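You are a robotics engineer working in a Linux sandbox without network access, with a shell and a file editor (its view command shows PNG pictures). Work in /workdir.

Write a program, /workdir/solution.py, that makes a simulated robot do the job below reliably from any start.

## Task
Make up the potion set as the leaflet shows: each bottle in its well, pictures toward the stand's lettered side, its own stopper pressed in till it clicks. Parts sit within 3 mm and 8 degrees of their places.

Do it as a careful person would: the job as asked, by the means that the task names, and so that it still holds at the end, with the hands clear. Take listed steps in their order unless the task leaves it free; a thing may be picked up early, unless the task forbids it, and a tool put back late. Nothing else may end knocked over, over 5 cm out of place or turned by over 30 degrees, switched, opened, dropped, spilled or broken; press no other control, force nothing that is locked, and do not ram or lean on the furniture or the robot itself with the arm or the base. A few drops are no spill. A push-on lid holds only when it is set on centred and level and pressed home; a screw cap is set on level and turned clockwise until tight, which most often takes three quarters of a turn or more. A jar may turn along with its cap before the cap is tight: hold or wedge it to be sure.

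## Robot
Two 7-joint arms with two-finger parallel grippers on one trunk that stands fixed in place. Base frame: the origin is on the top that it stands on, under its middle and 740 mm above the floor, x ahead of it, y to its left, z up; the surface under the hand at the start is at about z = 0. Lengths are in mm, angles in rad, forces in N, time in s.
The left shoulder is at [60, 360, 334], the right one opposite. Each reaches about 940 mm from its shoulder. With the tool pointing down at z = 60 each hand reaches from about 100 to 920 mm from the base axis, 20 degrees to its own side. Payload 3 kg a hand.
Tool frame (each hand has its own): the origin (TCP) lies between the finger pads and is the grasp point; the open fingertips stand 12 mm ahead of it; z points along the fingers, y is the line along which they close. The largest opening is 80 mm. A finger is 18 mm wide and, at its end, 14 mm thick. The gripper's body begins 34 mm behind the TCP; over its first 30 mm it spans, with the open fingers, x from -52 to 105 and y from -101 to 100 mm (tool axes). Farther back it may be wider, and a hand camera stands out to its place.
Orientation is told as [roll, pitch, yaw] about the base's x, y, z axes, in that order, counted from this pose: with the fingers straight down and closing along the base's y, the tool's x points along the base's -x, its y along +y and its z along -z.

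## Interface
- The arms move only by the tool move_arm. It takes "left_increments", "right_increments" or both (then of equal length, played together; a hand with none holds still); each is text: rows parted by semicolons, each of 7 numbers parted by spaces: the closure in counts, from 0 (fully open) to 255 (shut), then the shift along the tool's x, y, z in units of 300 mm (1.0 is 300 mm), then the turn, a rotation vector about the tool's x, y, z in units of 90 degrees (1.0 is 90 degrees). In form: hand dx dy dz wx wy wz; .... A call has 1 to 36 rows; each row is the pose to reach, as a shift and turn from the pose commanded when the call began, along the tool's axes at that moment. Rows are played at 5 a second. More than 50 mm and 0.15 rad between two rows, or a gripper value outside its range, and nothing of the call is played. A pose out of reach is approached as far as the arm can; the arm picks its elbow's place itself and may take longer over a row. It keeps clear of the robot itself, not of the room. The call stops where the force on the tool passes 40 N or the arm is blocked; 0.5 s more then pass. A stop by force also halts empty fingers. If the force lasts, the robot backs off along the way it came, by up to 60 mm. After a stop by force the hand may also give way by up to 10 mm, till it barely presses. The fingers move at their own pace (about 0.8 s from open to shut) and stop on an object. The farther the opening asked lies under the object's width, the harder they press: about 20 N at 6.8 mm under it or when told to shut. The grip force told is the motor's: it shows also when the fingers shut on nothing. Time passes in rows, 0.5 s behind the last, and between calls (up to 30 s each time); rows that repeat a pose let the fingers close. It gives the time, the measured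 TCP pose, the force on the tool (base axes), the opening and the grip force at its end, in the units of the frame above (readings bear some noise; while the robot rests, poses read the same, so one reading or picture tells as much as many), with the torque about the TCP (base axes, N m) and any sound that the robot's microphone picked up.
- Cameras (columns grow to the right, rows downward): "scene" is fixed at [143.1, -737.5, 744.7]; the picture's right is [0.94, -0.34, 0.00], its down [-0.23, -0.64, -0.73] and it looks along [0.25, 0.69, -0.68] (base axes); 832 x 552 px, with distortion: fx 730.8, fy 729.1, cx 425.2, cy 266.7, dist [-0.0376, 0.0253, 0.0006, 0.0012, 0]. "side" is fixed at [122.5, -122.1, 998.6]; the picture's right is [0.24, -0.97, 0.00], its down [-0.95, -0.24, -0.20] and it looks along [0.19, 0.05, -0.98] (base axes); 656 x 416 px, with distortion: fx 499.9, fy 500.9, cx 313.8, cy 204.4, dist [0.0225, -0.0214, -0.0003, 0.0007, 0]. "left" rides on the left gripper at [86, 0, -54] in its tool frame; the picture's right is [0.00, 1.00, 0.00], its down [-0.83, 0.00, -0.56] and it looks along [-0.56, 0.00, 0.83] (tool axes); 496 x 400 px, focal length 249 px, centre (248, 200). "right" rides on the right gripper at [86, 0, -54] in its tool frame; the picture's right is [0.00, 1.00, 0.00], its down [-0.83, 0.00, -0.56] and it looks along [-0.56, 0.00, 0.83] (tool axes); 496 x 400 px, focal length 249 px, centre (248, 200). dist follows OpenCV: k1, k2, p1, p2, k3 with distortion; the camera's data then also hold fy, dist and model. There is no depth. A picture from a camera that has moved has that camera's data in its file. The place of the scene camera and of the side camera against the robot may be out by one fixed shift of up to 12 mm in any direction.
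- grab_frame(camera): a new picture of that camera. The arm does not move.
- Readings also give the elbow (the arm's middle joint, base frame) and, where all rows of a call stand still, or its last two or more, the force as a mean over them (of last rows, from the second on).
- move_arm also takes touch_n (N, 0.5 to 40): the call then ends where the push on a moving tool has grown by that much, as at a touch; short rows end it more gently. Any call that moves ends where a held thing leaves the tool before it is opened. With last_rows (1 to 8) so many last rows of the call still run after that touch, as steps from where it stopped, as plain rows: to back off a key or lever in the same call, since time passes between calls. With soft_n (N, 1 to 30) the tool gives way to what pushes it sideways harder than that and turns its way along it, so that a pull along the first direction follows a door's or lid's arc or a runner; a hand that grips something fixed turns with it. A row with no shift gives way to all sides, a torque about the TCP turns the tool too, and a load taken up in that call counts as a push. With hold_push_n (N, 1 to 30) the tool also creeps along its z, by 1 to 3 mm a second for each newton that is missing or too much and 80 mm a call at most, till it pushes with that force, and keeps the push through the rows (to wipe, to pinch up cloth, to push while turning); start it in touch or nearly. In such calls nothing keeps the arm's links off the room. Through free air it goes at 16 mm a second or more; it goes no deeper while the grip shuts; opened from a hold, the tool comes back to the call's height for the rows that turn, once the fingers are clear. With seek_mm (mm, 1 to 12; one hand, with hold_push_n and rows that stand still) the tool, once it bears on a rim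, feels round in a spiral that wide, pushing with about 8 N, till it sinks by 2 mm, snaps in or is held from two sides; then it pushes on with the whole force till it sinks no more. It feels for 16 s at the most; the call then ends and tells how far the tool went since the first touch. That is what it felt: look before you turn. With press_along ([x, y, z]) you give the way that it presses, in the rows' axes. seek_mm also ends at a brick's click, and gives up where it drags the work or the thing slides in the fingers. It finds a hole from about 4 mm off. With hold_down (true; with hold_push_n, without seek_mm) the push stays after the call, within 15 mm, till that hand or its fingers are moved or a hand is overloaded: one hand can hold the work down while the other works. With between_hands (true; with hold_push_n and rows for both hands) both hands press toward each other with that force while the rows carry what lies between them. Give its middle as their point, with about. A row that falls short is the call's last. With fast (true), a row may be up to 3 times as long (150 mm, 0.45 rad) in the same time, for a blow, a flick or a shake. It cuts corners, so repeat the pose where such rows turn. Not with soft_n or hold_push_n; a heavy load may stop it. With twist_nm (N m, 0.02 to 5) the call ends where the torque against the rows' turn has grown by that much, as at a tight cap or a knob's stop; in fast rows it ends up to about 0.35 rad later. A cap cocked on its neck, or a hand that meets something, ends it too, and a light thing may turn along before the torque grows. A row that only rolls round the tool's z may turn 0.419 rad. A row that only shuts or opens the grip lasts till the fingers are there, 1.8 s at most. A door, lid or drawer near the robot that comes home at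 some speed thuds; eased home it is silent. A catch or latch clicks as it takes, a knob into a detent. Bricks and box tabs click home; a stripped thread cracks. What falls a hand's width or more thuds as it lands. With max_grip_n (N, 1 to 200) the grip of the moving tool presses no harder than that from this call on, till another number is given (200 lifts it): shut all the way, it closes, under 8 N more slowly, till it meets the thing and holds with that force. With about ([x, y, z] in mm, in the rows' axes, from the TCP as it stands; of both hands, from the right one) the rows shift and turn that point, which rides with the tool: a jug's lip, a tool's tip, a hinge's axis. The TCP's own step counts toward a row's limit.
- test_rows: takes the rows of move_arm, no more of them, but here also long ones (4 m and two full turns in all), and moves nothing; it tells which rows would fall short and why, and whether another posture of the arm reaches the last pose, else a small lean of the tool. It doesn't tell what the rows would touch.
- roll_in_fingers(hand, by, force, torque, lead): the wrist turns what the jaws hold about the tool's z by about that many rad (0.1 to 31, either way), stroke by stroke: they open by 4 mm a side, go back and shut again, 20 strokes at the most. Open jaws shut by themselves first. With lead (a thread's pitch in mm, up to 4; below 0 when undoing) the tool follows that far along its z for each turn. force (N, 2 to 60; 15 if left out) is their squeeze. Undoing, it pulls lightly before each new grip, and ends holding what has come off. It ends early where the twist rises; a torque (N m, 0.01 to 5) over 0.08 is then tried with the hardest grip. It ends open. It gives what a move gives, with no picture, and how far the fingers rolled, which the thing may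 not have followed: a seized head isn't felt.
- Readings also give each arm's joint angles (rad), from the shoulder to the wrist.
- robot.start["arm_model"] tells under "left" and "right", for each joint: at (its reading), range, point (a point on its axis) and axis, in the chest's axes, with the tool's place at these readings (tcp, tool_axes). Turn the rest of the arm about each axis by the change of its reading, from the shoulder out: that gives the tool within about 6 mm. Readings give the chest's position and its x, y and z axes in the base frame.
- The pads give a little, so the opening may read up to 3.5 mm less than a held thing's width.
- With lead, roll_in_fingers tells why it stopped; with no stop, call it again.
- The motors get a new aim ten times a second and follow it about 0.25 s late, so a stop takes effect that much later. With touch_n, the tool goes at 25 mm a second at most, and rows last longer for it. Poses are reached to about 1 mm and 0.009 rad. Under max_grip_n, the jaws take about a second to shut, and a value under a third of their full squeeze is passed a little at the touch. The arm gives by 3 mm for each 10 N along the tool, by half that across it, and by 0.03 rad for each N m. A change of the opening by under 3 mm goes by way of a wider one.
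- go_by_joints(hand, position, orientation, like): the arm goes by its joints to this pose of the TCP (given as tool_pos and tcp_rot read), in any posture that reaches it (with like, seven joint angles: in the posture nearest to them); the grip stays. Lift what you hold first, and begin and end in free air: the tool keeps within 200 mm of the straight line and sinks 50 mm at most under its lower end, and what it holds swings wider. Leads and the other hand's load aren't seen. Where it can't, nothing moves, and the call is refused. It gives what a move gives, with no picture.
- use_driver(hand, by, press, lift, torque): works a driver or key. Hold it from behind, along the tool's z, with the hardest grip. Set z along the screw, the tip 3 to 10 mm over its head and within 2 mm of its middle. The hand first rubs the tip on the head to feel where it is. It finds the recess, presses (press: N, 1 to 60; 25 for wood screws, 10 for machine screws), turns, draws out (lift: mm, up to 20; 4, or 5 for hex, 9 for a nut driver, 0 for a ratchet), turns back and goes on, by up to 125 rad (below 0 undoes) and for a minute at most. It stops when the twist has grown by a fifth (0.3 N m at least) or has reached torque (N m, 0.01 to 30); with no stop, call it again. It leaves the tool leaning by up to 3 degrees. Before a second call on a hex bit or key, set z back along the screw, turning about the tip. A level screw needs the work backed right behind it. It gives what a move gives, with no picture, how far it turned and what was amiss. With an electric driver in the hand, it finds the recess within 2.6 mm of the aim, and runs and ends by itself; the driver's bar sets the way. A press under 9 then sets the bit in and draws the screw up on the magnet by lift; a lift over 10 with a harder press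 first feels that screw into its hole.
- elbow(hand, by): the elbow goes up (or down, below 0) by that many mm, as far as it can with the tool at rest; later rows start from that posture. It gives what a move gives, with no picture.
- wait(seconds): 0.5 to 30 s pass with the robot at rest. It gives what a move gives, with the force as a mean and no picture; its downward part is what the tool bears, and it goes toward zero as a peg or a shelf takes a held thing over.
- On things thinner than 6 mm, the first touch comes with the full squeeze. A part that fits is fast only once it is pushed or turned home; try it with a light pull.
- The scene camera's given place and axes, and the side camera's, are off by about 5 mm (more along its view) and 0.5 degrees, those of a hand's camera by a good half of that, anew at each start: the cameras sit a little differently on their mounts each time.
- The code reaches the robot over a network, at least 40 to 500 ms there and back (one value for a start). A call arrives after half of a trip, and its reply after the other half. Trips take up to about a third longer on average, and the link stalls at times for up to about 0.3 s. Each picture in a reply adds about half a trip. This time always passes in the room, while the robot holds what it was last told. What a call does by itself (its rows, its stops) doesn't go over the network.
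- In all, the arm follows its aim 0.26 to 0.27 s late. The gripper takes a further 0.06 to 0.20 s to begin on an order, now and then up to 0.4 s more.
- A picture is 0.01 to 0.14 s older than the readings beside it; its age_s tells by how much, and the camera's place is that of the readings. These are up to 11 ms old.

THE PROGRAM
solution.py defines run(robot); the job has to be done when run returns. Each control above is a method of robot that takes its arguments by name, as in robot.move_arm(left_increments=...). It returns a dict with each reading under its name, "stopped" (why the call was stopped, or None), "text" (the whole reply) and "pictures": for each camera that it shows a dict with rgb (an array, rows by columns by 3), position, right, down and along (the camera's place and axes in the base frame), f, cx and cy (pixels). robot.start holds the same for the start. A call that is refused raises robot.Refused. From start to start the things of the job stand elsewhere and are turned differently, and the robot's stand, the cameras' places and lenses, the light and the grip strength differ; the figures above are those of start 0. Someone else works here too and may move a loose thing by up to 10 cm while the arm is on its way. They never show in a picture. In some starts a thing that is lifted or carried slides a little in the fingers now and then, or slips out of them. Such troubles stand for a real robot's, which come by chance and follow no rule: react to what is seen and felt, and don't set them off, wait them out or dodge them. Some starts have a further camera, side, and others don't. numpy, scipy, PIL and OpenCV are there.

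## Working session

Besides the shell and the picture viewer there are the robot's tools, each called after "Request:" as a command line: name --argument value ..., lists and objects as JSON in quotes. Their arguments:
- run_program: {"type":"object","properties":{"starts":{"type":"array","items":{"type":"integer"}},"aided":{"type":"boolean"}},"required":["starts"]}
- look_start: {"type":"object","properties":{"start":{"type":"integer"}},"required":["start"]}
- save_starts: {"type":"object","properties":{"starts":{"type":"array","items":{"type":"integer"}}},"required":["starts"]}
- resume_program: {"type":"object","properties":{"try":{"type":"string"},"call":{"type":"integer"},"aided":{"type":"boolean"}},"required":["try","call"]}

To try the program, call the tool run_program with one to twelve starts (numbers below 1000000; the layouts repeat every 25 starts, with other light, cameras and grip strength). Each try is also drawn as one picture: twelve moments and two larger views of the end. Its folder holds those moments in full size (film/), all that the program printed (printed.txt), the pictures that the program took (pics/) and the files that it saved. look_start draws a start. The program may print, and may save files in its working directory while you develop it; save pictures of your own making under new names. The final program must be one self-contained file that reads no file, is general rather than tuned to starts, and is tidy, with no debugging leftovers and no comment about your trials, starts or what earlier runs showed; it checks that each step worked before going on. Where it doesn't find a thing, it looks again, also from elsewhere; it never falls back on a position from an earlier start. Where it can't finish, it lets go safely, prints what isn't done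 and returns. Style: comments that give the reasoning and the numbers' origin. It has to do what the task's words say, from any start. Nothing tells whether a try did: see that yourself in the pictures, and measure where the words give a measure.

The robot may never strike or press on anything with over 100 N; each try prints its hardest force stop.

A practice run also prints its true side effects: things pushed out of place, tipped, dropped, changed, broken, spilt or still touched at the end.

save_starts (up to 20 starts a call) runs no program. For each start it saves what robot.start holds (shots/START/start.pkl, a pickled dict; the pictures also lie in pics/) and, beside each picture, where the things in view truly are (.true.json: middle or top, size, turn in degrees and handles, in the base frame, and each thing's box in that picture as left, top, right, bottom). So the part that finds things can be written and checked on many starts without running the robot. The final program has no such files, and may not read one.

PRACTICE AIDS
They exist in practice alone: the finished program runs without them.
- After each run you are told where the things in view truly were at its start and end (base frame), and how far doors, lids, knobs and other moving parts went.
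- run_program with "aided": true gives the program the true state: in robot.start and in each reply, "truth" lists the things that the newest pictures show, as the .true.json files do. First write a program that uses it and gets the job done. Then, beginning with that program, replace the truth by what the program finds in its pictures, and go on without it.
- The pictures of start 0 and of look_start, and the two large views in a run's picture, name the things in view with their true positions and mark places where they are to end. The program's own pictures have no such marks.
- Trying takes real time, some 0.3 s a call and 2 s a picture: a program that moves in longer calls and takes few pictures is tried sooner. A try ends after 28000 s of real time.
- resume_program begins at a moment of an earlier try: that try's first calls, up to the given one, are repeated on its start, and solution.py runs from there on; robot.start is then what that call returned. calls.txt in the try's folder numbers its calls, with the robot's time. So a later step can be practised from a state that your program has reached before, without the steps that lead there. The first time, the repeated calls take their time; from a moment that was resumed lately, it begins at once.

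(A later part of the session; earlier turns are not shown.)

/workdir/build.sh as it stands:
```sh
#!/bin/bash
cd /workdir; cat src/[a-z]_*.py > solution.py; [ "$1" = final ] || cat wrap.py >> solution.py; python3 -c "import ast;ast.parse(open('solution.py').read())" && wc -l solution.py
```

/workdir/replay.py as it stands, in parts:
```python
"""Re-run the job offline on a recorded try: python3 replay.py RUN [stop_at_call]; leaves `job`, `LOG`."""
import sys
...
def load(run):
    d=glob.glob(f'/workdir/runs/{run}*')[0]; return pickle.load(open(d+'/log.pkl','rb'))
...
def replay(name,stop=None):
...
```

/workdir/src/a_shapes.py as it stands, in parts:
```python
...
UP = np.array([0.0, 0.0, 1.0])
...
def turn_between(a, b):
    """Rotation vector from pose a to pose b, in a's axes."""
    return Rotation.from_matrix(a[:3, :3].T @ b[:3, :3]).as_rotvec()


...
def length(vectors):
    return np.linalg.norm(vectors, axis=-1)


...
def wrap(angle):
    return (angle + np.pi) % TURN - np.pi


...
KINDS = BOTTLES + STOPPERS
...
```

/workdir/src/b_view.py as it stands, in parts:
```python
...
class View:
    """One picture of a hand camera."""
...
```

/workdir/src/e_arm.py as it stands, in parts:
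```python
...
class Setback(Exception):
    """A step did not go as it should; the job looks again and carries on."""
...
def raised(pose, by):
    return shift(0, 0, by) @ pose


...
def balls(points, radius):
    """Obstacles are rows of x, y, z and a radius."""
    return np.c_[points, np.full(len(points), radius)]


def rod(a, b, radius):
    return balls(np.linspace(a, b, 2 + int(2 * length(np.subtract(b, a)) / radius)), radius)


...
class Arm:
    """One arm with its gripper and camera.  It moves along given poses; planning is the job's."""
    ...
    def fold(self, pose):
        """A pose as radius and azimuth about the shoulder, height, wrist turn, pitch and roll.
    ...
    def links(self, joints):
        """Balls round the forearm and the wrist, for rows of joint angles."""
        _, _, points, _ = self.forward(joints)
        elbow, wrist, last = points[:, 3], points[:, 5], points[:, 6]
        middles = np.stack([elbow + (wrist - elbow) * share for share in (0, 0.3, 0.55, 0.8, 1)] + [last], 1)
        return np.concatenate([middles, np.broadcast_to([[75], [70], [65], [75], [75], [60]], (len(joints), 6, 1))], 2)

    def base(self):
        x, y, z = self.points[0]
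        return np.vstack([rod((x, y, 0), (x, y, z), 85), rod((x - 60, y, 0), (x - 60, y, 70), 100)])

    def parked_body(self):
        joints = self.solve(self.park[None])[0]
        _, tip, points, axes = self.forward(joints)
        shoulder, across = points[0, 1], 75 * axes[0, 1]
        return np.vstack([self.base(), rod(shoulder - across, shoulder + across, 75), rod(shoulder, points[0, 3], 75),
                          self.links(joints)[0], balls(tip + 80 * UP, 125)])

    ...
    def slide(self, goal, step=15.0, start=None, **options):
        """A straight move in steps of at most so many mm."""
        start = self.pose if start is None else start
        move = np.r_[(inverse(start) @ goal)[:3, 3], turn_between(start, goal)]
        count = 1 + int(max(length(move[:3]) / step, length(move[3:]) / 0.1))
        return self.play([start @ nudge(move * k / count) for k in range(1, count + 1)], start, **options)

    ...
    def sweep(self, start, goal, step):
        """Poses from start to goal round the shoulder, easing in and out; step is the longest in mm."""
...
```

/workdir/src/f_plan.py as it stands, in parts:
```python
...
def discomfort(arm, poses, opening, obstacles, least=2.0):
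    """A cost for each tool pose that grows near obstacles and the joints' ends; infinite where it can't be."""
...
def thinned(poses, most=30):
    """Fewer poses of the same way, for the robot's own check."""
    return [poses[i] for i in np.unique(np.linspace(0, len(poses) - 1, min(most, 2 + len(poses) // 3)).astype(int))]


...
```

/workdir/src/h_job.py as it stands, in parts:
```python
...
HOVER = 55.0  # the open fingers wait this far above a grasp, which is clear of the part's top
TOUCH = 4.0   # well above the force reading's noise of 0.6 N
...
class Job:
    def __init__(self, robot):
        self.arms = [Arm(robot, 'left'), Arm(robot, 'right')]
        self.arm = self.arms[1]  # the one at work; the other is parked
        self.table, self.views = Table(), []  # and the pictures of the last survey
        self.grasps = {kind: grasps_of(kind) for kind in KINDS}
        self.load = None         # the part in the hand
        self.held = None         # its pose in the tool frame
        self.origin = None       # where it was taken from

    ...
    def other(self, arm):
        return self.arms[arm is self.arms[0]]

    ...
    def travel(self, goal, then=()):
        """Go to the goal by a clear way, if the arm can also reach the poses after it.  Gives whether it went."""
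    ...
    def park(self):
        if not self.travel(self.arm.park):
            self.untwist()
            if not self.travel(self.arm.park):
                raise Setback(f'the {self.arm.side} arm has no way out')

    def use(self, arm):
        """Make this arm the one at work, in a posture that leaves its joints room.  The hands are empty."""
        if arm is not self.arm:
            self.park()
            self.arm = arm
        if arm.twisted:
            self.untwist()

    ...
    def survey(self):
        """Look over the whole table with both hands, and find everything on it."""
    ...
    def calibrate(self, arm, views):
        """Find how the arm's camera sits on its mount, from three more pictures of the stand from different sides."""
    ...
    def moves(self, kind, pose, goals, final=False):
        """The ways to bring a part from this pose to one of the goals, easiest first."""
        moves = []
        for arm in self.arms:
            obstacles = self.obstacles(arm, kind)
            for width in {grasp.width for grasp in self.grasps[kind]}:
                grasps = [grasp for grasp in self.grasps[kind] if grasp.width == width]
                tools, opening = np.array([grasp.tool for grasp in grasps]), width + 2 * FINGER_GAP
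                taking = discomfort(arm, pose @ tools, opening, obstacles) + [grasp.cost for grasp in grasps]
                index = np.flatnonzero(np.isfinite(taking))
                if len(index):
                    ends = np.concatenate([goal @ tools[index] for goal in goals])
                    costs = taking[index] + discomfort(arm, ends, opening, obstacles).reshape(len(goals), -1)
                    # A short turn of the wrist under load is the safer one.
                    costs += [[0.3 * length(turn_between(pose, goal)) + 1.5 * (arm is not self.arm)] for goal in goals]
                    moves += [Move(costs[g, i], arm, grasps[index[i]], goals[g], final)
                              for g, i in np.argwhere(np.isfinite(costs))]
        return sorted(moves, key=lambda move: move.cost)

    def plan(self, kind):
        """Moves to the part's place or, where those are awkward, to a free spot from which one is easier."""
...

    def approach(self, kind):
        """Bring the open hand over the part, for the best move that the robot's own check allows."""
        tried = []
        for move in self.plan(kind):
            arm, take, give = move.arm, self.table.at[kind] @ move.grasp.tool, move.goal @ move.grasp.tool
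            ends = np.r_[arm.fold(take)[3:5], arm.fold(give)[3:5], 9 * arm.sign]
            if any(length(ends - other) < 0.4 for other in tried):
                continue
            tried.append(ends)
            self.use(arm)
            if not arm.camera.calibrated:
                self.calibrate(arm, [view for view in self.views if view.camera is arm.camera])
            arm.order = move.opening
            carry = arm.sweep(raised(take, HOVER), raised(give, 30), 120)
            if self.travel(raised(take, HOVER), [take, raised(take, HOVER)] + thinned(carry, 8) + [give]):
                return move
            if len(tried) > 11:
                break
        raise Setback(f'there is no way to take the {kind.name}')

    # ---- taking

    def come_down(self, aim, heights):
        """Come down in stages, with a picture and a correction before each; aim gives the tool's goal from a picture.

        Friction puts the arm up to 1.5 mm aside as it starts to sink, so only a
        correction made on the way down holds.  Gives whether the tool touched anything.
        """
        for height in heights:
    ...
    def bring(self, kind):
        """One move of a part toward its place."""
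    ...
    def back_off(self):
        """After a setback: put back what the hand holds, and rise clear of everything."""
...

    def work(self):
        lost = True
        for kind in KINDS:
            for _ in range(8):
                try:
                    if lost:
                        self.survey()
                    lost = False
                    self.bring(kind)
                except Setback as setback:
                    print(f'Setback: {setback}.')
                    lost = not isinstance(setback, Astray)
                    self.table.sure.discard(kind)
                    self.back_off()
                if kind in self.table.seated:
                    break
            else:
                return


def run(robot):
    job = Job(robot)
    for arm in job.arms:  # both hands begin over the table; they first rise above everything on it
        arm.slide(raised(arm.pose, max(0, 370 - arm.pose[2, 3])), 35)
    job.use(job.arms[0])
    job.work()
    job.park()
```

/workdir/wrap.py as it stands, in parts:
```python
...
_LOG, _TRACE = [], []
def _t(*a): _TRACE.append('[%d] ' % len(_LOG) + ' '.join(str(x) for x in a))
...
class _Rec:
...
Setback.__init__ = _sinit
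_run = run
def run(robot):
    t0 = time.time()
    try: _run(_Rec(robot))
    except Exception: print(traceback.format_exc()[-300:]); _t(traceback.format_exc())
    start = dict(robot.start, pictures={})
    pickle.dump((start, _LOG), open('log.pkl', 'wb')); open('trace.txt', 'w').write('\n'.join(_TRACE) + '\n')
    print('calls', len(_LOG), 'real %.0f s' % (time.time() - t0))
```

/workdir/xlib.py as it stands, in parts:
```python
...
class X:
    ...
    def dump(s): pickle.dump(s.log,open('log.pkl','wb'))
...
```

```bash
cd /workdir; mkdir -p states; cat > t22.py <<'E'
exec(open('replay.py').read())
_ol=Arm.look
def _look(s):
    v=_ol(s); v.call=s.robot.n; return v
Arm.look=_look
f=replay('013',175)
tb=job.table
st=dict(stand=tb.stand,at={k.name:p for k,p in tb.at.items()},sure=[k.name for k in KINDS if k in tb.at and k not in tb.seated],seated=[k.name for k in tb.seated],leaflets=tb.leaflets,clutter=tb.clutter,
  cams={a.side:(a.camera.mount,a.camera.grey,a.camera.calibrated) for a in job.arms},arm='left',shown={k.name:[v.call for v in vs] for k,vs in tb.shown.items()},views=[v.call for v in job.views])
pickle.dump({175:st},open('runs/013_start0/states.pkl','wb')); print(st['sure'],st['seated'],st['shown'])
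E
timeout 500 python3 t22.py
python3 - <<'E'
import re
p='/workdir/wrap.py'; s=open(p).read()
s=s.replace("_run = run\n","""_STATES = {}
_olook = Arm.look
def _look(s):
    v = _olook(s); v.call = len(_LOG); return v
Arm.look = _look
_obring = Job.bring
def _bring(job, kind):
    tb = job.table
    _STATES[len(_LOG)] = dict(stand=tb.stand, at={k.name: p for k, p in tb.at.items()}, sure=[k.name for k in tb.sure], seated=[k.name for k in tb.seated], leaflets=tb.leaflets, clutter=tb.clutter,
        cams={a.side: (a.camera.mount, a.camera.grey, a.camera.calibrated) for a in job.arms}, arm=job.arm.side, shown={k.name: [v.call for v in vs] for k, vs in tb.shown.items()}, views=[v.call for v in job.views])
    _t('== bring', kind.name, '(state saved)')
    return _obring(job, kind)
Job.bring = _bring
def _resume(robot):
    import glob
    name, call = open('/workdir/resume.txt').read().split(); call = int(call)
    d = glob.glob('/workdir/runs/%s*' % name)[0]
    start, log = pickle.load(open(d + '/log.pkl', 'rb')); st = pickle.load(open(d + '/states.pkl', 'rb'))[call]
    _LOG.extend(log[:call]); now = robot.start; robot.start = dict(start, **now)
    job = Job(robot); tb = job.table; K = {k.name: k for k in KINDS}; A = {a.side: a for a in job.arms}
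    for h, (m, g, c) in st['cams'].items():
        A[h].camera.mount, A[h].camera.grey, A[h].camera.calibrated = m, g, c; A[h].order = min(80, A[h].opening + 0.4)
    def view(n):
        h = log[n - 1][1]['camera']; p = log[n - 1][2]['pictures'][h]
        w = [l[2][h + '_gripper_width'] for l in log[:n] if l[0] == 'move_arm' and not isinstance(l[2], str)][-1]
        v = View(A[h].camera, dict(p, rgb=cv2.imdecode(p['rgb'], 1)), w); v.call = n; return v
    V = {n: view(n) for n in set(st['views'] + sum(st['shown'].values(), []))}
    tb.stand, tb.leaflets, tb.clutter = st['stand'], st['leaflets'], st['clutter']
    tb.at = {K[n]: p for n, p in st['at'].items()}; tb.sure = {K[n] for n in st['sure']}; tb.seated = {K[n] for n in st['seated']}
    tb.shown = {K[n]: [V[c] for c in cs] for n, cs in st['shown'].items()}; job.views = [V[c] for c in st['views']]; job.arm = A[st['arm']]
    job.lost = False
    job.finish()
_run = run
""")
s=s.replace("try: _run(_Rec(robot))","rec = _Rec(robot)\n    try: (_resume if robot.start['t'] > 1 else _run)(rec)")
s=s.replace("start = dict(robot.start, pictures={})","start = dict(rec.start, pictures={}); pickle.dump(_STATES, open('states.pkl', 'wb'))")
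open(p,'w').write(s)

p='/workdir/src/e_arm.py'; s=open(p).read()
s=s.replace("""        return np.vstack([self.base(), rod(shoulder - across, shoulder + across, 75), rod(shoulder, points[0, 3], 75),
                          self.links(joints)[0], balls(tip + 80 * UP, 125)])""","""        return np.vstack([self.base(), rod(shoulder - across, shoulder + across, 55), rod(shoulder, points[0, 3], 55),
                          balls(self.links(joints)[0, :, :3], 55), balls(tip + 80 * UP, 110)])""")
s=s.replace("""    def parked_body(self):
""","""    def parked_body(self):
        \"\"\"The arm as the other one sees it.  No margin is added, since the robot keeps clear of itself.\"\"\"
""").replace("points[0, 1], 75 * axes[0, 1]","points[0, 1], 70 * axes[0, 1]")
open(p,'w').write(s)

p='/workdir/src/h_job.py'; s=open(p).read()
s=s.replace("""                index = np.flatnonzero(np.isfinite(taking))
                if len(index):
""","""                index = np.flatnonzero(np.isfinite(taking))
                if len(index):
                    # The way down to the part may lead past a shoulder or the post.
                    taking[index] += 0.5 * discomfort(arm, raised(pose, HOVER + 40) @ tools[index], opening, obstacles)
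""")
old=s[s.index("    def approach(self, kind):"):s.index("    # ---- taking")]
new='''    def approach(self, kind):
        """Bring the open hand over the part, for the best move that the robot's own check allows."""
        pose, moves = self.table.at[kind], self.plan(kind)

        def wrist(move):
            return np.concatenate([move.arm.fold(end @ move.grasp.tool)[3:5] for end in (pose, move.goal)])

        for _ in range(24):
            if not moves:
                break
            move = min(moves, key=lambda move: move.cost + 1.5 * (move.arm is not self.arm))
            arm, take, give = move.arm, pose @ move.grasp.tool, move.goal @ move.grasp.tool
            self.use(arm)
            if not arm.camera.calibrated:
                self.calibrate(arm, [view for view in self.views if view.camera is arm.camera])
            arm.order = move.opening
            carry = arm.sweep(raised(take, HOVER), raised(give, 30), 120)
            if self.travel(raised(take, HOVER), [take, raised(take, HOVER)] + thinned(carry, 8) + [give]):
                return move
            # Moves much like this one would fail too, and this arm's others are less likely to work.
            failed = wrist(move)
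            moves = [replace(other, cost=other.cost + 0.6 * (other.arm is arm)) for other in moves
                     if other.arm is not arm or length(wrist(other) - failed) > 0.4]
        raise Setback(f'there is no way to take the {kind.name}')

'''
s=s.replace(old,new)
s=s.replace("costs += [[0.3 * length(turn_between(pose, goal)) + 1.5 * (arm is not self.arm)] for goal in goals]","costs += [[0.3 * length(turn_between(pose, goal))] for goal in goals]")
old=s[s.index("    def work(self):"):]
new='''    def work(self):
        for kind in KINDS:
            for _ in range(3):
                if kind in self.table.seated:
                    break
                try:
                    if self.lost:
                        self.survey()
                    self.lost = False
                    self.bring(kind)
                except Setback as setback:
                    print(f'Setback: {setback}.')
                    self.lost = not isinstance(setback, Astray)
                    self.table.sure.discard(kind)
                    self.back_off()

    def finish(self):
        self.work()
        self.park()


def run(robot):
    job = Job(robot)
    for arm in job.arms:  # both hands begin over the table; they first rise above everything on it
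        arm.slide(raised(arm.pose, max(0, 370 - arm.pose[2, 3])), 35)
    job.use(job.arms[0])
    job.finish()
'''
s=s.replace(old,new).replace("        self.load = None         # the part in the hand","        self.lost = True         # whether the table needs a survey\n        self.load = None         # the part in the hand")
open(p,'w').write(s)
E
cat > tr.sh <<'E'
#!/bin/bash
# tr.sh RUN FROM TO [grep pattern]: compact trace
f=$(ls -d /workdir/runs/$1*)/trace.txt
awk -v a=${2:-0} -v b=${3:-99999} '{n=substr($1,2)+0; if ($1 ~ /^\[[0-9]+\]$/) c=n; if (c>=a && c<=b) print}' $f | grep -v '] look \|] slide ' | sed -e 's/the force on the tool changed by as much as was asked.*got/TOUCH/; s/ elb [0-9]* j3 [-0-9.]*//; s/  */ /g; s/{.touch_n.: 4.0}/T/' | grep -E "${4:-.}" | cut -c1-${W:-200}
E
chmod +x tr.sh; echo "013 175" > resume.txt; ./build.sh
```

```text
Setback: there is no way to take the crystal stopper.
['crystal stopper', 'toadstool stopper', 'eyeball stopper', 'pumpkin stopper'] ['round bottle', 'six-sided bottle', 'oval bottle', 'square bottle'] {'six-sided bottle': [], 'round bottle': [], 'oval bottle': [], 'square bottle': [], 'crystal stopper': [7, 10, 13, 16, 21, 24, 27, 30, 33, 36, 39], 'toadstool stopper': [7, 10, 13, 16, 21, 24, 27, 30, 33, 36, 39], 'eyeball stopper': [7, 10, 13, 16, 21, 24, 27, 30, 33, 36, 39], 'pumpkin stopper': [7, 10, 13, 16, 21, 24, 27, 30, 33, 36, 39]}
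1770 solution.py
```

Request:
resume_program --try "013_start0" --call 175 --aided true

```text
start 0: the program ran to its end; ended at 518 s after 124 calls; force stops 0; side effects: none; picture: runs/014_start0/film.png
truly, at the start (base frame, mm): potion stand middle [366.0, -97.0, 10.0], turned -90.0 degrees; round potion bottle middle [294.0, -104.0, 35.0], turned -86.0 degrees; square potion bottle middle [454.0, -150.0, 35.0], turned 37.0 degrees; six-sided potion bottle middle [204.0, -17.0, 35.0], turned -129.0 degrees; oval potion bottle middle [300.0, -306.0, 35.0], turned -60.0 degrees; toadstool stopper middle [169.0, 64.0, 20.0], turned 127.0 degrees; pumpkin stopper middle [229.0, 78.0, 21.0], turned 157.0 degrees; crystal stopper middle [162.0, -227.0, 25.0], turned 154.0 degrees; eyeball stopper middle [520.0, -27.0, 20.0], turned 167.0 degrees; leaflet middle [657.0, -171.0, 133.0], turned -91.0 degrees; ghost shade middle [396.0, 253.0, 48.0], turned -100.0 degrees; leaflet middle [645.0, 383.0, 133.0], turned -90.0 degrees
truly, at the end (base frame, mm): potion stand middle [365.0, -97.0, 10.0], turned -90.0 degrees; round potion bottle middle [365.0, -69.0, 39.0], turned -92.0 degrees; square potion bottle middle [365.0, -181.0, 39.0], turned -89.0 degrees; six-sided potion bottle middle [365.0, -14.0, 39.0], turned -91.0 degrees; oval potion bottle middle [365.0, -126.0, 39.0], turned -90.0 degrees; toadstool stopper middle [365.0, -69.0, 85.0], turned 127.0 degrees; pumpkin stopper middle [365.0, -181.0, 86.0], turned 158.0 degrees; crystal stopper middle [365.0, -14.0, 90.0], turned 178.0 degrees; eyeball stopper middle [365.0, -126.0, 85.0], turned -159.0 degrees; night light base middle [361.0, 383.0, 15.0], turned -90.0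 degrees; ghost shade middle [396.0, 253.0, 48.0], turned -100.0 degrees; leaflet middle [645.0, 383.0, 133.0], turned -90.0 degrees; witch hat middle [281.0, 268.0, 23.0], turned -90.0 degrees
NOT SITTING crystal stopper
NOT SITTING eyeball stopper
calls 299 real 220 s
```

```bash
cd /workdir; ./tr.sh 014 175 240
```

```text
[175] == bring crystal stopper (state saved)
[177] move left 27 {} t 321.4 [379.9, 409.9, 370.9] [0.007, 0.004, -1.198] F [0.5, -0.2, -0.6] w 30.6 0.2 
[179] move right 17 {} t 325.9 [165.6, -222.1, 75.2] [0.0, 0.695, 0.858] F [-0.1, -0.3, -0.3] w 30.7 0.0 
[179] approach crystal stopper right cost 9.3 final True width 20 height 14 lean 40 goal [365.92 -12.73 66. ] yaw 30.4 tilt 0.0
[179] >> take crystal stopper 
[180] fit_part crystal stopper [ 162.51 -226.63 -0. ] yaw 3.4 tilt 0.0 support 0.84
[180] likeness 0.40
[181] move right 3 T t 327.8 [165.2, -223.5, 66.7] [-0.005, 0.703, 0.84] F [0.3, -0.3, 0.1] w 30.7 0.0 
[182] fit_part crystal stopper [ 162.31 -226.47 -0. ] yaw 3.6 tilt 0.0 support 0.83
[182] likeness 0.41
[183] move right 8 T t 330.7 [165.2, -223.9, 35.5] [0.0, 0.697, 0.85] F [-0.9, 0.7, 0.1] w 30.7 0.0 
[184] fit_part crystal stopper [ 162.35 -226.43 -0. ] yaw 5.0 tilt 0.0 support 0.66
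[184] likeness 0.45
[185] move right 4 T t 332.8 [165.0, -222.9, 20.0] [0.0, 0.698, 0.867] F [0.4, 0.1, -0.6] w 30.7 0.1 
[186] fit_part crystal stopper [ 162.28 -226.76 0. ] yaw 4.0 tilt 0.0 support 0.74
[186] likeness 0.49
[187] move right 2 {} t 334.7 [165.0, -223.0, 20.0] [0.0, 0.698, 0.876] F [-0.1, 0.2, 0.7] w 19.4 20.3 
[188] move right 3 {} t 336.1 [164.5, -223.8, 40.1] [0.0, 0.698, 0.876] F [0.1, -0.3, 1.2] w 19.4 20.0 
[188] >> place crystal stopper 
[190] move right 16 {} t 340.6 [368.3, -7.3, 108.2] [0.002, 0.698, 1.314] F [0.5, -0.8, -0.6] w 19.4 19.9 
[191] fit_part crystal stopper HELD [-9.23 -0.21 18.82] yaw -126.2 tilt 138.9 support 0.57
[191] in_hand belief [-8.5 0. 18.75] yaw -127.5 tilt 140.0
[191] fit_stand 1 views [366.47 -96.73 0. ] yaw -89.6 tilt 0.0 agree 0 share 0.00
[191] fit_part six-sided bottle [366.14 -12.58 4. ] yaw -89.6 tilt 0.0 support 0.45
[192] move right 2 T t 342.4 [367.5, -8.2, 102.7] [0.004, 0.698, 1.314] F [0.4, -0.7, 0.3] w 19.4 20.1 
[193] fit_part crystal stopper HELD [-8.15 0.06 18.87] yaw -127.4 tilt 140.7 support 0.52
[193] in_hand belief [-8.5 0. 18.75] yaw -127.5 tilt 140.0
[193] fit_stand 1 views [366.47 -96.73 0. ] yaw -89.6 tilt 0.0 agree 0 share 0.00
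[193] fit_part six-sided bottle [366.31 -12.52 4. ] yaw -89.6 tilt 0.0 support 0.46
[194] move right 1 T t 343.9 [367.5, -7.5, 99.2] [0.003, 0.698, 1.323] F [-0.3, 0.0, 0.3] w 19.5 20.4 
[195] fit_part crystal stopper HELD [-8.62 -0.12 18.95] yaw -126.8 tilt 140.0 support 0.59
[195] in_hand belief [-8.5 0. 18.75] yaw -127.5 tilt 140.0
[195] fit_stand 1 views [366.47 -96.73 0. ] yaw -89.6 tilt 0.0 agree 0 share 0.00
[195] fit_part six-sided bottle [366.35 -12.42 4. ] yaw -89.6 tilt 0.0 support 0.76
[196] move right 1 T t 345.4 [367.5, -7.7, 96.4] [-0.009, 0.7, 1.306] F [0.8, 0.0, -0.9] w 19.5 20.1 
[197] move right 11 T t 347.9 [366.8, -7.7, 86.9] [-0.006, 0.698, 1.311] F [0.5, 0.5, -0.1] w 19.5 19.8 ["stopped in row 9 (right hand): TOUCH"]
[198] move right 3 {} t 349.3 [367.2, -7.8, 86.0] [-0.006, 0.698, 1.311] F [1.1, 0.4, 2.5] w 19.5 19.9 
[199] move right 2 {} t 350.5 [367.5, -7.3, 85.0] [-0.005, 0.7, 1.312] F [-0.3, -0.6, 7.9] w 19.9 20.0 ['heard: snap']
[200] move right 2 {} t 351.7 [367.5, -7.5, 85.0] [-0.003, 0.698, 1.312] F [-0.6, 0.2, 8.3] w 19.9 19.8 
[201] move right 3 {} t 353.1 [367.5, -7.2, 84.9] [-0.007, 0.7, 1.309] F [0.9, -1.8, 15.0] w 19.9 20.1 
[202] move right 3 {} t 354.5 [367.8, -6.7, 83.1] [-0.007, 0.702, 1.311] F [-1.6, -2.0, 16.7] w 20.0 20.0 
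[203] move right 3 {} t 355.9 [367.9, -6.3, 82.0] [-0.007, 0.702, 1.311] F [-0.6, -2.8, 19.9] w 20.0 19.9 
[204] move right 4 {} t 357.5 [367.0, -8.7, 83.1] [-0.006, 0.698, 1.311] F [-0.1, 0.3, 0.0] w 19.7 19.7 
[204] >> release crystal stopper 
[205] move right 2 {} t 358.9 [367.0, -8.7, 83.1] [-0.006, 0.698, 1.311] F [0.6, 0.1, -0.4] w 30.0 0.0 
[206] move right 6 {} t 360.9 [366.6, -8.5, 138.5] [-0.005, 0.698, 1.312] F [-0.4, 0.1, 0.3] w 30.0 0.0 
[207] fit_part crystal stopper [366.3 -12.57 63.91] yaw 30.4 tilt 0.2 support 1.00
[207] likeness 0.07
[207] == bring toadstool stopper (state saved)
[209] move right 29 {} t 373.4 [169.8, 64.8, 83.3] [-0.002, 0.0, -2.356] F [0.0, 0.0, -0.4] w 35.7 0.0 
[209] approach toadstool stopper right cost 0.7 final True width 26 height 30 lean 0 goal [366.29 -68.73 66. ] yaw 0.4 tilt 0.0
[209] >> take toadstool stopper 
[210] fit_part toadstool stopper [169.22 64.45 -0. ] yaw -0.0 tilt 0.0 support 0.88
[210] likeness 0.62
[211] move right 2 T t 375.1 [168.5, 63.8, 76.0] [-0.002, 0.0, -2.356] F [-0.4, -0.3, -0.2] w 35.7 0.0 
[212] fit_part toadstool stopper [169.25 64.59 -0. ] yaw -0.0 tilt 0.0 support 0.84
[212] likeness 0.59
[213] move right 8 T t 378.1 [169.2, 63.9, 44.1] [-0.002, 0.0, -2.354] F [-0.2, -0.3, -0.1] w 35.7 0.1 
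[214] fit_part toadstool stopper [168.9 64.62 -0. ] yaw -0.0 tilt 0.0 support 0.59
[214] likeness 0.43
[215] move right 4 T t 380.2 [168.9, 64.1, 28.4] [0.002, -0.009, -2.356] F [0.4, 1.2, -0.3] w 35.7 0.1 
[216] fit_part toadstool stopper [169.06 64.65 0. ] yaw -0.0 tilt 0.0 support 0.71
[216] likeness 0.36
[217] move right 2 {} t 382.3 [168.7, 64.2, 28.6] [0.01, -0.003, -2.356] F [-0.1, 0.0, 0.8] w 24.8 20.0 
[218] move right 3 {} t 383.7 [168.4, 64.3, 48.4] [0.01, -0.003, -2.356] F [0.3, 0.0, -0.3] w 24.8 19.8 
[218] >> place toadstool stopper 
[220] move right 15 {} t 388.0 [365.8, -69.5, 116.2] [-0.003, -0.003, -2.353] F [-0.6, 0.4, -0.2] w 24.8 19.9 
[221] fit_part toadstool stopper HELD [ 0.4 -0.75 28.56] yaw 44.9 tilt 178.7 support 0.86
[221] in_hand belief [ 0.31 0. 28.65] yaw 45.0 tilt 180.0
[221] fit_stand 1 views [366.47 -96.73 0. ] yaw -89.6 tilt 0.0 agree 0 share 0.00
[221] fit_part round bottle [366.61 -68.41 4. ] yaw -89.6 tilt 0.0 support 0.76
[222] move right 2 T t 389.8 [366.5, -68.7, 112.0] [-0.003, -0.003, -2.355] F [-0.6, 0.0, 0.4] w 24.8 19.6 
[223] fit_part toadstool stopper HELD [ 0.37 -0.73 28.53] yaw 44.9 tilt 178.7 support 0.88
[223] in_hand belief [ 0.31 0. 28.65] yaw 45.0 tilt 180.0
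[223] fit_stand 1 views [366.47 -96.73 0. ] yaw -89.6 tilt 0.0 agree 0 share 0.00
[223] fit_part round bottle [366.82 -68.32 4. ] yaw -89.6 tilt 0.0 support 0.80
[224] move right 2 T t 391.6 [365.7, -69.2, 107.5] [0.005, 0.0, -2.344] F [0.3, -0.4, -0.6] w 24.8 20.1 
[225] fit_part toadstool stopper HELD [ 0.3 -0.72 28.61] yaw 44.9 tilt 178.7 support 0.87
[225] in_hand belief [ 0.31 0. 28.65] yaw 45.0 tilt 180.0
[225] fit_stand 1 views [366.47 -96.73 0. ] yaw -89.6 tilt 0.0 agree 0 share 0.00
[225] fit_part round bottle [366.85 -68.19 4. ] yaw -89.6 tilt 0.0 support 0.78
[226] move right 1 T t 393.2 [365.9, -69.5, 105.0] [-0.004, 0.001, -2.349] F [-1.0, -0.1, -0.2] w 24.8 20.0 
[227] move right 11 T t 396.0 [366.8, -69.4, 93.7] [0.0, 0.002, -2.349] F [1.8, -0.3, 1.7] w 24.8 19.9 ['heard: snap', "stopped in row 10 (right hand): TOUCH"]
[228] move right 2 {} t 397.2 [367.2, -68.9, 93.7] [0.0, 0.002, -2.349] F [-0.2, -0.7, 5.9] w 24.8 19.6 
[229] move right 2 {} t 398.4 [367.0, -68.6, 93.9] [0.004, 0.004, -2.349] F [-0.4, -1.6, 7.1] w 24.8 19.9 
[230] move right 2 {} t 399.6 [367.1, -68.2, 93.8] [0.003, 0.007, -2.349] F [-1.3, -0.6, 14.8] w 24.8 20.2 
[231] move right 3 {} t 401.0 [368.1, -67.3, 94.0] [0.003, 0.007, -2.349] F [-2.9, -1.9, 21.4] w 24.8 20.1 
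[232] move right 3 {} t 402.4 [367.6, -67.5, 93.3] [0.002, 0.009, -2.349] F [-3.6, -1.7, 26.2] w 24.8 20.4 
[233] move right 2 {} t 403.6 [367.3, -67.5, 91.1] [0.0, 0.008, -2.349] F [-3.0, -1.2, 27.6] w 24.8 20.2 
[234] move right 6 {} t 405.6 [366.7, -69.4, 92.0] [-0.001, 0.004, -2.349] F [0.1, 0.8, -0.3] w 24.8 19.8 
[234] >> release toadstool stopper 
[235] move right 2 {} t 407.0 [366.8, -69.2, 92.5] [-0.001, 0.004, -2.349] F [0.4, -0.2, -0.6] w 35.4 0.0 
[236] move right 6 {} t 409.0 [366.8, -68.2, 147.9] [-0.001, 0.004, -2.349] F [-0.4, 0.3, 0.3] w 35.4 0.1 
[237] fit_part toadstool stopper [366.64 -68.04 65.54] yaw 0.4 tilt 0.3 support 0.93
[237] likeness 0.58
[237] == bring eyeball stopper (state saved)
[239] move right 36 {} t 425.3 [520.3, -27.4, 87.3] [0.0, 0.0, 0.26] F [1.0, 0.3, 0.2] w 32.4 0.0 
[239] approach eyeball stopper right cost 1.8 final True width 23 height 28.4 lean 0 goal [ 367.37 -125.11 66. ] yaw 30.3 tilt 0.0
[239] >> take eyeball stopper 
[240] fit_part eyeball stopper [519.99 -26.54 -0. ] yaw 0.0 tilt 0.0 support 0.92
[240] likeness 0.60
```

View /workdir/runs/014_start0/film.png

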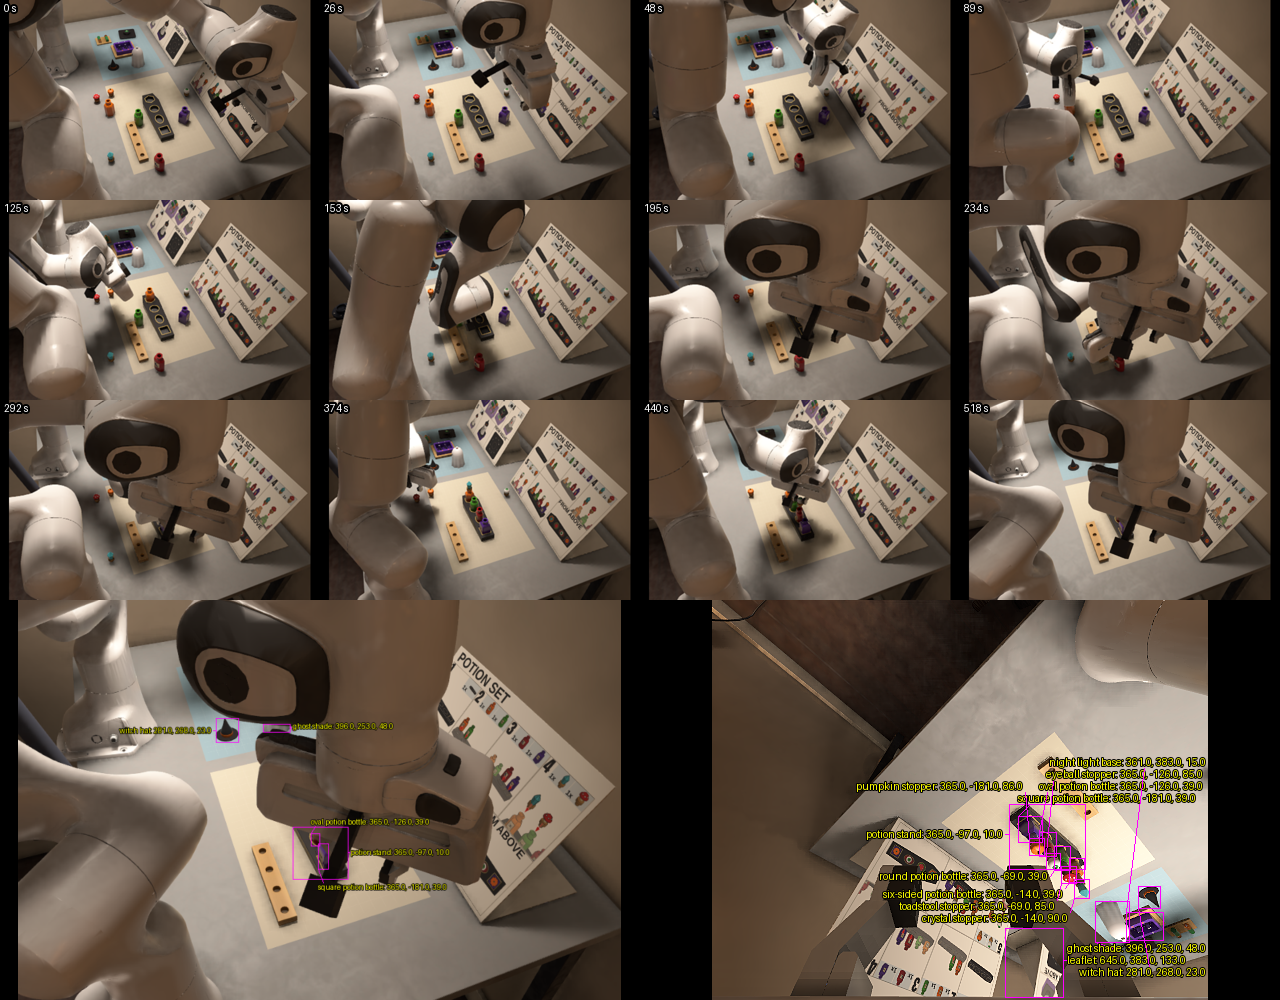

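```bash
cd /workdir; ./tr.sh 014 247 299 'move|HELD|belief|bottle|approach|stopper \[3' | cut -c1-170; python3 - <<'E'
exec(open('/workdir/replay.py').read())
st,L=load('014')
for n in (199,227): print(L[n-1][2]['text'][-400:], {k:v for k,v in L[n-1][2].items() if not k.startswith(('left','right','chest','text','truth','pictures'))})
ims=[cv2.imdecode(L[n-1][2]['pictures'][L[n-1][1]['camera']]['rgb'],1)[:,:,::-1] for n in range(1,len(L)+1) if L[n-1][0]=='grab_frame' and n in (195,207,225,237,255,256,257,266,267,268)]
print(len(ims)); ims=ims[:6]
cv2.imwrite('/workdir/v/a.png',np.vstack([np.hstack(ims[:3]),np.hstack((ims[3:]+ims)[:3])]))
E
```

```text
[247] move right 2 {} t 434.4 [520.2, -27.2, 33.6] [0.0, 0.0, 0.26] F [0.4, -0.6, 0.9] w 20.5 19.8 
[248] move right 3 {} t 435.8 [518.9, -27.4, 52.9] [0.0, 0.0, 0.26] F [0.2, -0.4, -0.4] w 20.5 19.9 
[250] move right 13 {} t 439.7 [368.8, -126.1, 122.1] [0.004, 0.002, 0.794] F [0.1, -0.5, 0.3] w 20.5 20.4 
[251] fit_part eyeball stopper HELD [ 0.38 -0.21 32.69] yaw -165.3 tilt 178.8 support 0.85
[251] in_hand belief [-0.07 0. 33.57] yaw -165.0 tilt 180.0
[251] fit_part oval bottle [ 366.91 -124.94 4. ] yaw -89.7 tilt 0.0 support 0.53
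[252] move right 2 T t 441.4 [366.1, -125.2, 116.8] [-0.003, -0.002, 0.794] F [0.4, 0.5, -0.4] w 20.5 19.8 
[253] fit_part eyeball stopper HELD [ 0.33 -0.21 32.72] yaw -165.2 tilt 178.8 support 0.84
[253] in_hand belief [-0.07 0. 33.57] yaw -165.0 tilt 180.0
[253] fit_part oval bottle [ 366.79 -124.99 4. ] yaw -89.7 tilt 0.0 support 0.54
[254] move right 2 T t 443.2 [365.8, -125.9, 112.4] [-0.003, -0.002, 0.794] F [-0.3, 0.5, -0.9] w 20.5 19.9 
[255] fit_part eyeball stopper HELD [ 0.26 -0.23 32.72] yaw -165.2 tilt 178.7 support 0.82
[255] in_hand belief [-0.07 0. 33.57] yaw -165.0 tilt 180.0
[255] fit_part oval bottle [ 366.69 -125.11 4. ] yaw -89.7 tilt 0.0 support 0.57
[256] move right 1 T t 444.8 [365.9, -126.0, 110.4] [0.004, 0.002, 0.785] F [1.3, -0.1, 0.0] w 20.5 20.1 
[257] move right 11 T t 447.6 [366.3, -125.5, 98.4] [0.005, 0.002, 0.785] F [-0.3, 0.0, -0.6] w 20.5 20.1 ['heard: snap', "stopped in row 10 (right hand): TOUCH"]
[258] move right 2 {} t 448.8 [366.8, -125.2, 98.4] [0.004, 0.002, 0.785] F [-1.4, -0.7, 6.3] w 20.5 20.1 
[259] move right 2 {} t 450.1 [366.4, -125.5, 98.3] [0.004, -0.002, 0.783] F [-0.6, -1.2, 7.6] w 20.5 20.1 
[260] move right 2 {} t 451.2 [367.2, -125.1, 98.0] [0.002, -0.004, 0.783] F [-0.1, -2.1, 13.6] w 20.4 20.4 
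[261] move right 2 {} t 452.5 [368.0, -124.9, 97.4] [0.002, -0.004, 0.783] F [-3.0, -2.3, 18.7] w 20.2 20.3 
[262] move right 2 {} t 453.6 [367.8, -124.9, 96.1] [0.002, -0.005, 0.783] F [-1.8, -2.1, 19.8] w 20.2 20.3 
[263] move right 2 {} t 454.8 [368.1, -124.6, 94.9] [0.002, -0.005, 0.783] F [-2.9, -0.7, 22.4] w 20.2 20.3 
[264] move right 5 {} t 456.6 [365.9, -125.5, 95.2] [0.005, 0.0, 0.785] F [0.5, 0.3, -0.1] w 20.2 19.7 
[265] move right 2 {} t 458.0 [366.1, -125.5, 95.4] [0.004, 0.002, 0.785] F [0.0, -0.5, -0.5] w 33.2 0.1 
[266] move right 6 {} t 460.0 [365.6, -125.1, 150.1] [0.005, 0.0, 0.785] F [0.3, 0.1, 0.7] w 33.2 0.0 
[269] move right 29 {} t 473.7 [230.5, 78.2, 83.9] [0.005, -0.178, -2.352] F [-0.7, 0.3, -1.1] w 35.2 0.1 
[269] approach pumpkin stopper right cost 1.7 final True width 25 height 26 lean -10 goal [ 367.01 -180.73 66. ] yaw 0.4 tilt 0.0
[271] move right 2 T t 475.4 [230.2, 78.9, 77.7] [-0.002, -0.174, -2.354] F [-0.4, -0.2, -0.7] w 35.2 0.0 
[273] move right 9 T t 478.5 [229.6, 78.2, 44.4] [-0.002, -0.174, -2.354] F [0.9, -0.6, -0.1] w 35.2 0.0 
[275] move right 4 T t 480.7 [230.5, 79.4, 30.2] [-0.002, -0.174, -2.356] F [0.4, -1.0, -0.3] w 35.2 0.0 
[277] move right 2 {} t 482.6 [230.3, 79.3, 30.1] [-0.002, -0.174, -2.356] F [0.1, -0.5, 0.0] w 23.7 20.2 
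[278] move right 3 {} t 484.0 [230.1, 79.1, 50.2] [-0.002, -0.174, -2.356] F [0.1, 0.3, -0.1] w 23.7 20.5 
[280] move right 23 {} t 489.9 [366.9, -179.4, 119.6] [0.005, -0.178, -2.354] F [0.0, 0.0, -0.9] w 23.7 19.9 
[281] fit_part pumpkin stopper HELD [ 3.1 -0.09 30.59] yaw 45.1 tilt 171.5 support 0.78
[281] in_hand belief [ 3.71 -0. 30.16] yaw 45.4 tilt 170.0
[281] fit_part square bottle [ 366.41 -180.39 4. ] yaw -89.6 tilt 0.0 support 0.68
[282] move right 2 T t 491.7 [367.7, -179.7, 113.3] [0.001, -0.171, -2.346] F [-0.2, -0.2, -0.6] w 23.7 20.0 
[283] fit_part pumpkin stopper HELD [ 3.13 -0.02 30.62] yaw 46.1 tilt 164.0 support 0.68
[283] in_hand belief [ 3.71 -0. 30.16] yaw 45.4 tilt 170.0
[283] fit_part square bottle [ 366. -180.21 4. ] yaw -89.6 tilt 0.0 support 0.84
[284] move right 2 T t 493.5 [366.6, -179.4, 109.8] [-0.007, -0.175, -2.352] F [-0.6, 0.5, -0.3] w 23.7 20.2 
[285] fit_part pumpkin stopper HELD [ 2.33 -0.04 30.8 ] yaw 45.1 tilt 172.6 support 0.78
[285] in_hand belief [ 3.71 -0. 30.16] yaw 45.4 tilt 170.0
[285] fit_part square bottle [ 365.94 -180.26 4. ] yaw -89.6 tilt 0.0 support 0.81
[286] move right 1 T t 495.0 [366.4, -179.2, 107.1] [0.005, -0.178, -2.346] F [0.7, -0.3, 0.2] w 23.7 20.2 
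[287] move right 11 T t 497.9 [366.5, -179.5, 94.9] [0.005, -0.178, -2.346] F [0.4, -0.1, 1.4] w 23.7 20.3 ['heard: snap', "stopped in row 10 (right hand): TOUCH"]
[288] move right 2 {} t 499.1 [366.7, -179.4, 94.9] [0.005, -0.18, -2.346] F [-1.5, -0.7, 6.6] w 23.7 19.7 
[289] move right 3 {} t 500.5 [366.8, -179.4, 94.9] [0.005, -0.177, -2.346] F [0.6, -1.2, 11.1] w 23.7 20.3 
[290] move right 3 {} t 501.9 [367.3, -179.0, 95.1] [0.005, -0.177, -2.348] F [-3.8, -1.9, 18.0] w 23.7 19.9 
[291] move right 3 {} t 503.3 [367.5, -178.8, 93.8] [0.007, -0.176, -2.348] F [-2.9, -3.5, 22.0] w 23.6 20.4 
[292] move right 2 {} t 504.5 [367.7, -179.1, 93.5] [0.007, -0.176, -2.348] F [-3.2, -3.8, 23.2] w 23.7 20.2 
[293] move right 2 {} t 505.7 [368.0, -179.1, 90.9] [0.007, -0.176, -2.348] F [-3.5, -2.7, 23.6] w 23.9 20.0 
[294] move right 5 {} t 507.5 [367.0, -179.5, 91.6] [0.005, -0.178, -2.346] F [0.5, 0.1, -0.2] w 23.8 19.9 
[295] move right 2 {} t 508.9 [367.0, -179.4, 91.6] [0.005, -0.178, -2.346] F [-0.6, 0.0, 0.6] w 35.8 0.0 
[296] move right 6 {} t 510.9 [366.1, -178.9, 146.4] [0.005, -0.178, -2.346] F [-0.4, 0.9, 0.6] w 35.8 0.1 
[299] move right 28 {} t 518.2 [289.6, -460.7, 370.5] [0.005, 0.002, 0.796] F [0.4, 0.7, 0.3] w 35.8 0.0 
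ist_force: [-0.3, -0.6, 7.9]
right_moment: [0.0, 0.01, -0.01]
right_gripper_width: 19.9
right_grip_force: 20.0
right_joint angles: [0.457, 0.611, 0.52, 1.969, -0.501, 1.381, -0.026]
right_elbow: [256.8, -215.3, 553.0]
right joints allow a turn about the tool's z of: [2.269, -4.014]
chest position: [0.1, -0.1, 333.9]
chest axes: [[1.0, 0.0, 0.0001], [0.0, 1.0, 0.0], [-0.0001, 0.0, 1.0]]
heard: snap {'stopped': None, 't': 350.5, 'heard': 'snap'}
1, -0.374, 0.368, -2.908]
right_elbow: [185.1, -308.3, 630.2]
right joints allow a turn about the tool's z of: [5.236, -1.222]
chest position: [0.1, -0.1, 333.9]
chest axes: [[1.0, 0.0, 0.0], [0.0, 1.0, 0.0], [0.0, 0.0, 1.0]]
heard: snap
stopped in row 10 (right hand): the force on the tool changed by as much as was asked; the commanded pose now lies on the row's line, as far along as the tool got {'stopped': "stopped in row 10 (right hand): the force on the tool changed by as much as was asked; the commanded pose now lies on the row's line, as far along as the tool got", 't': 396.0, 'heard': 'snap', 'stopped in row 10 (right hand)': "the force on the tool changed by as much as was asked; the commanded pose now lies on the row's line, as far along as the tool got"}
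6
```

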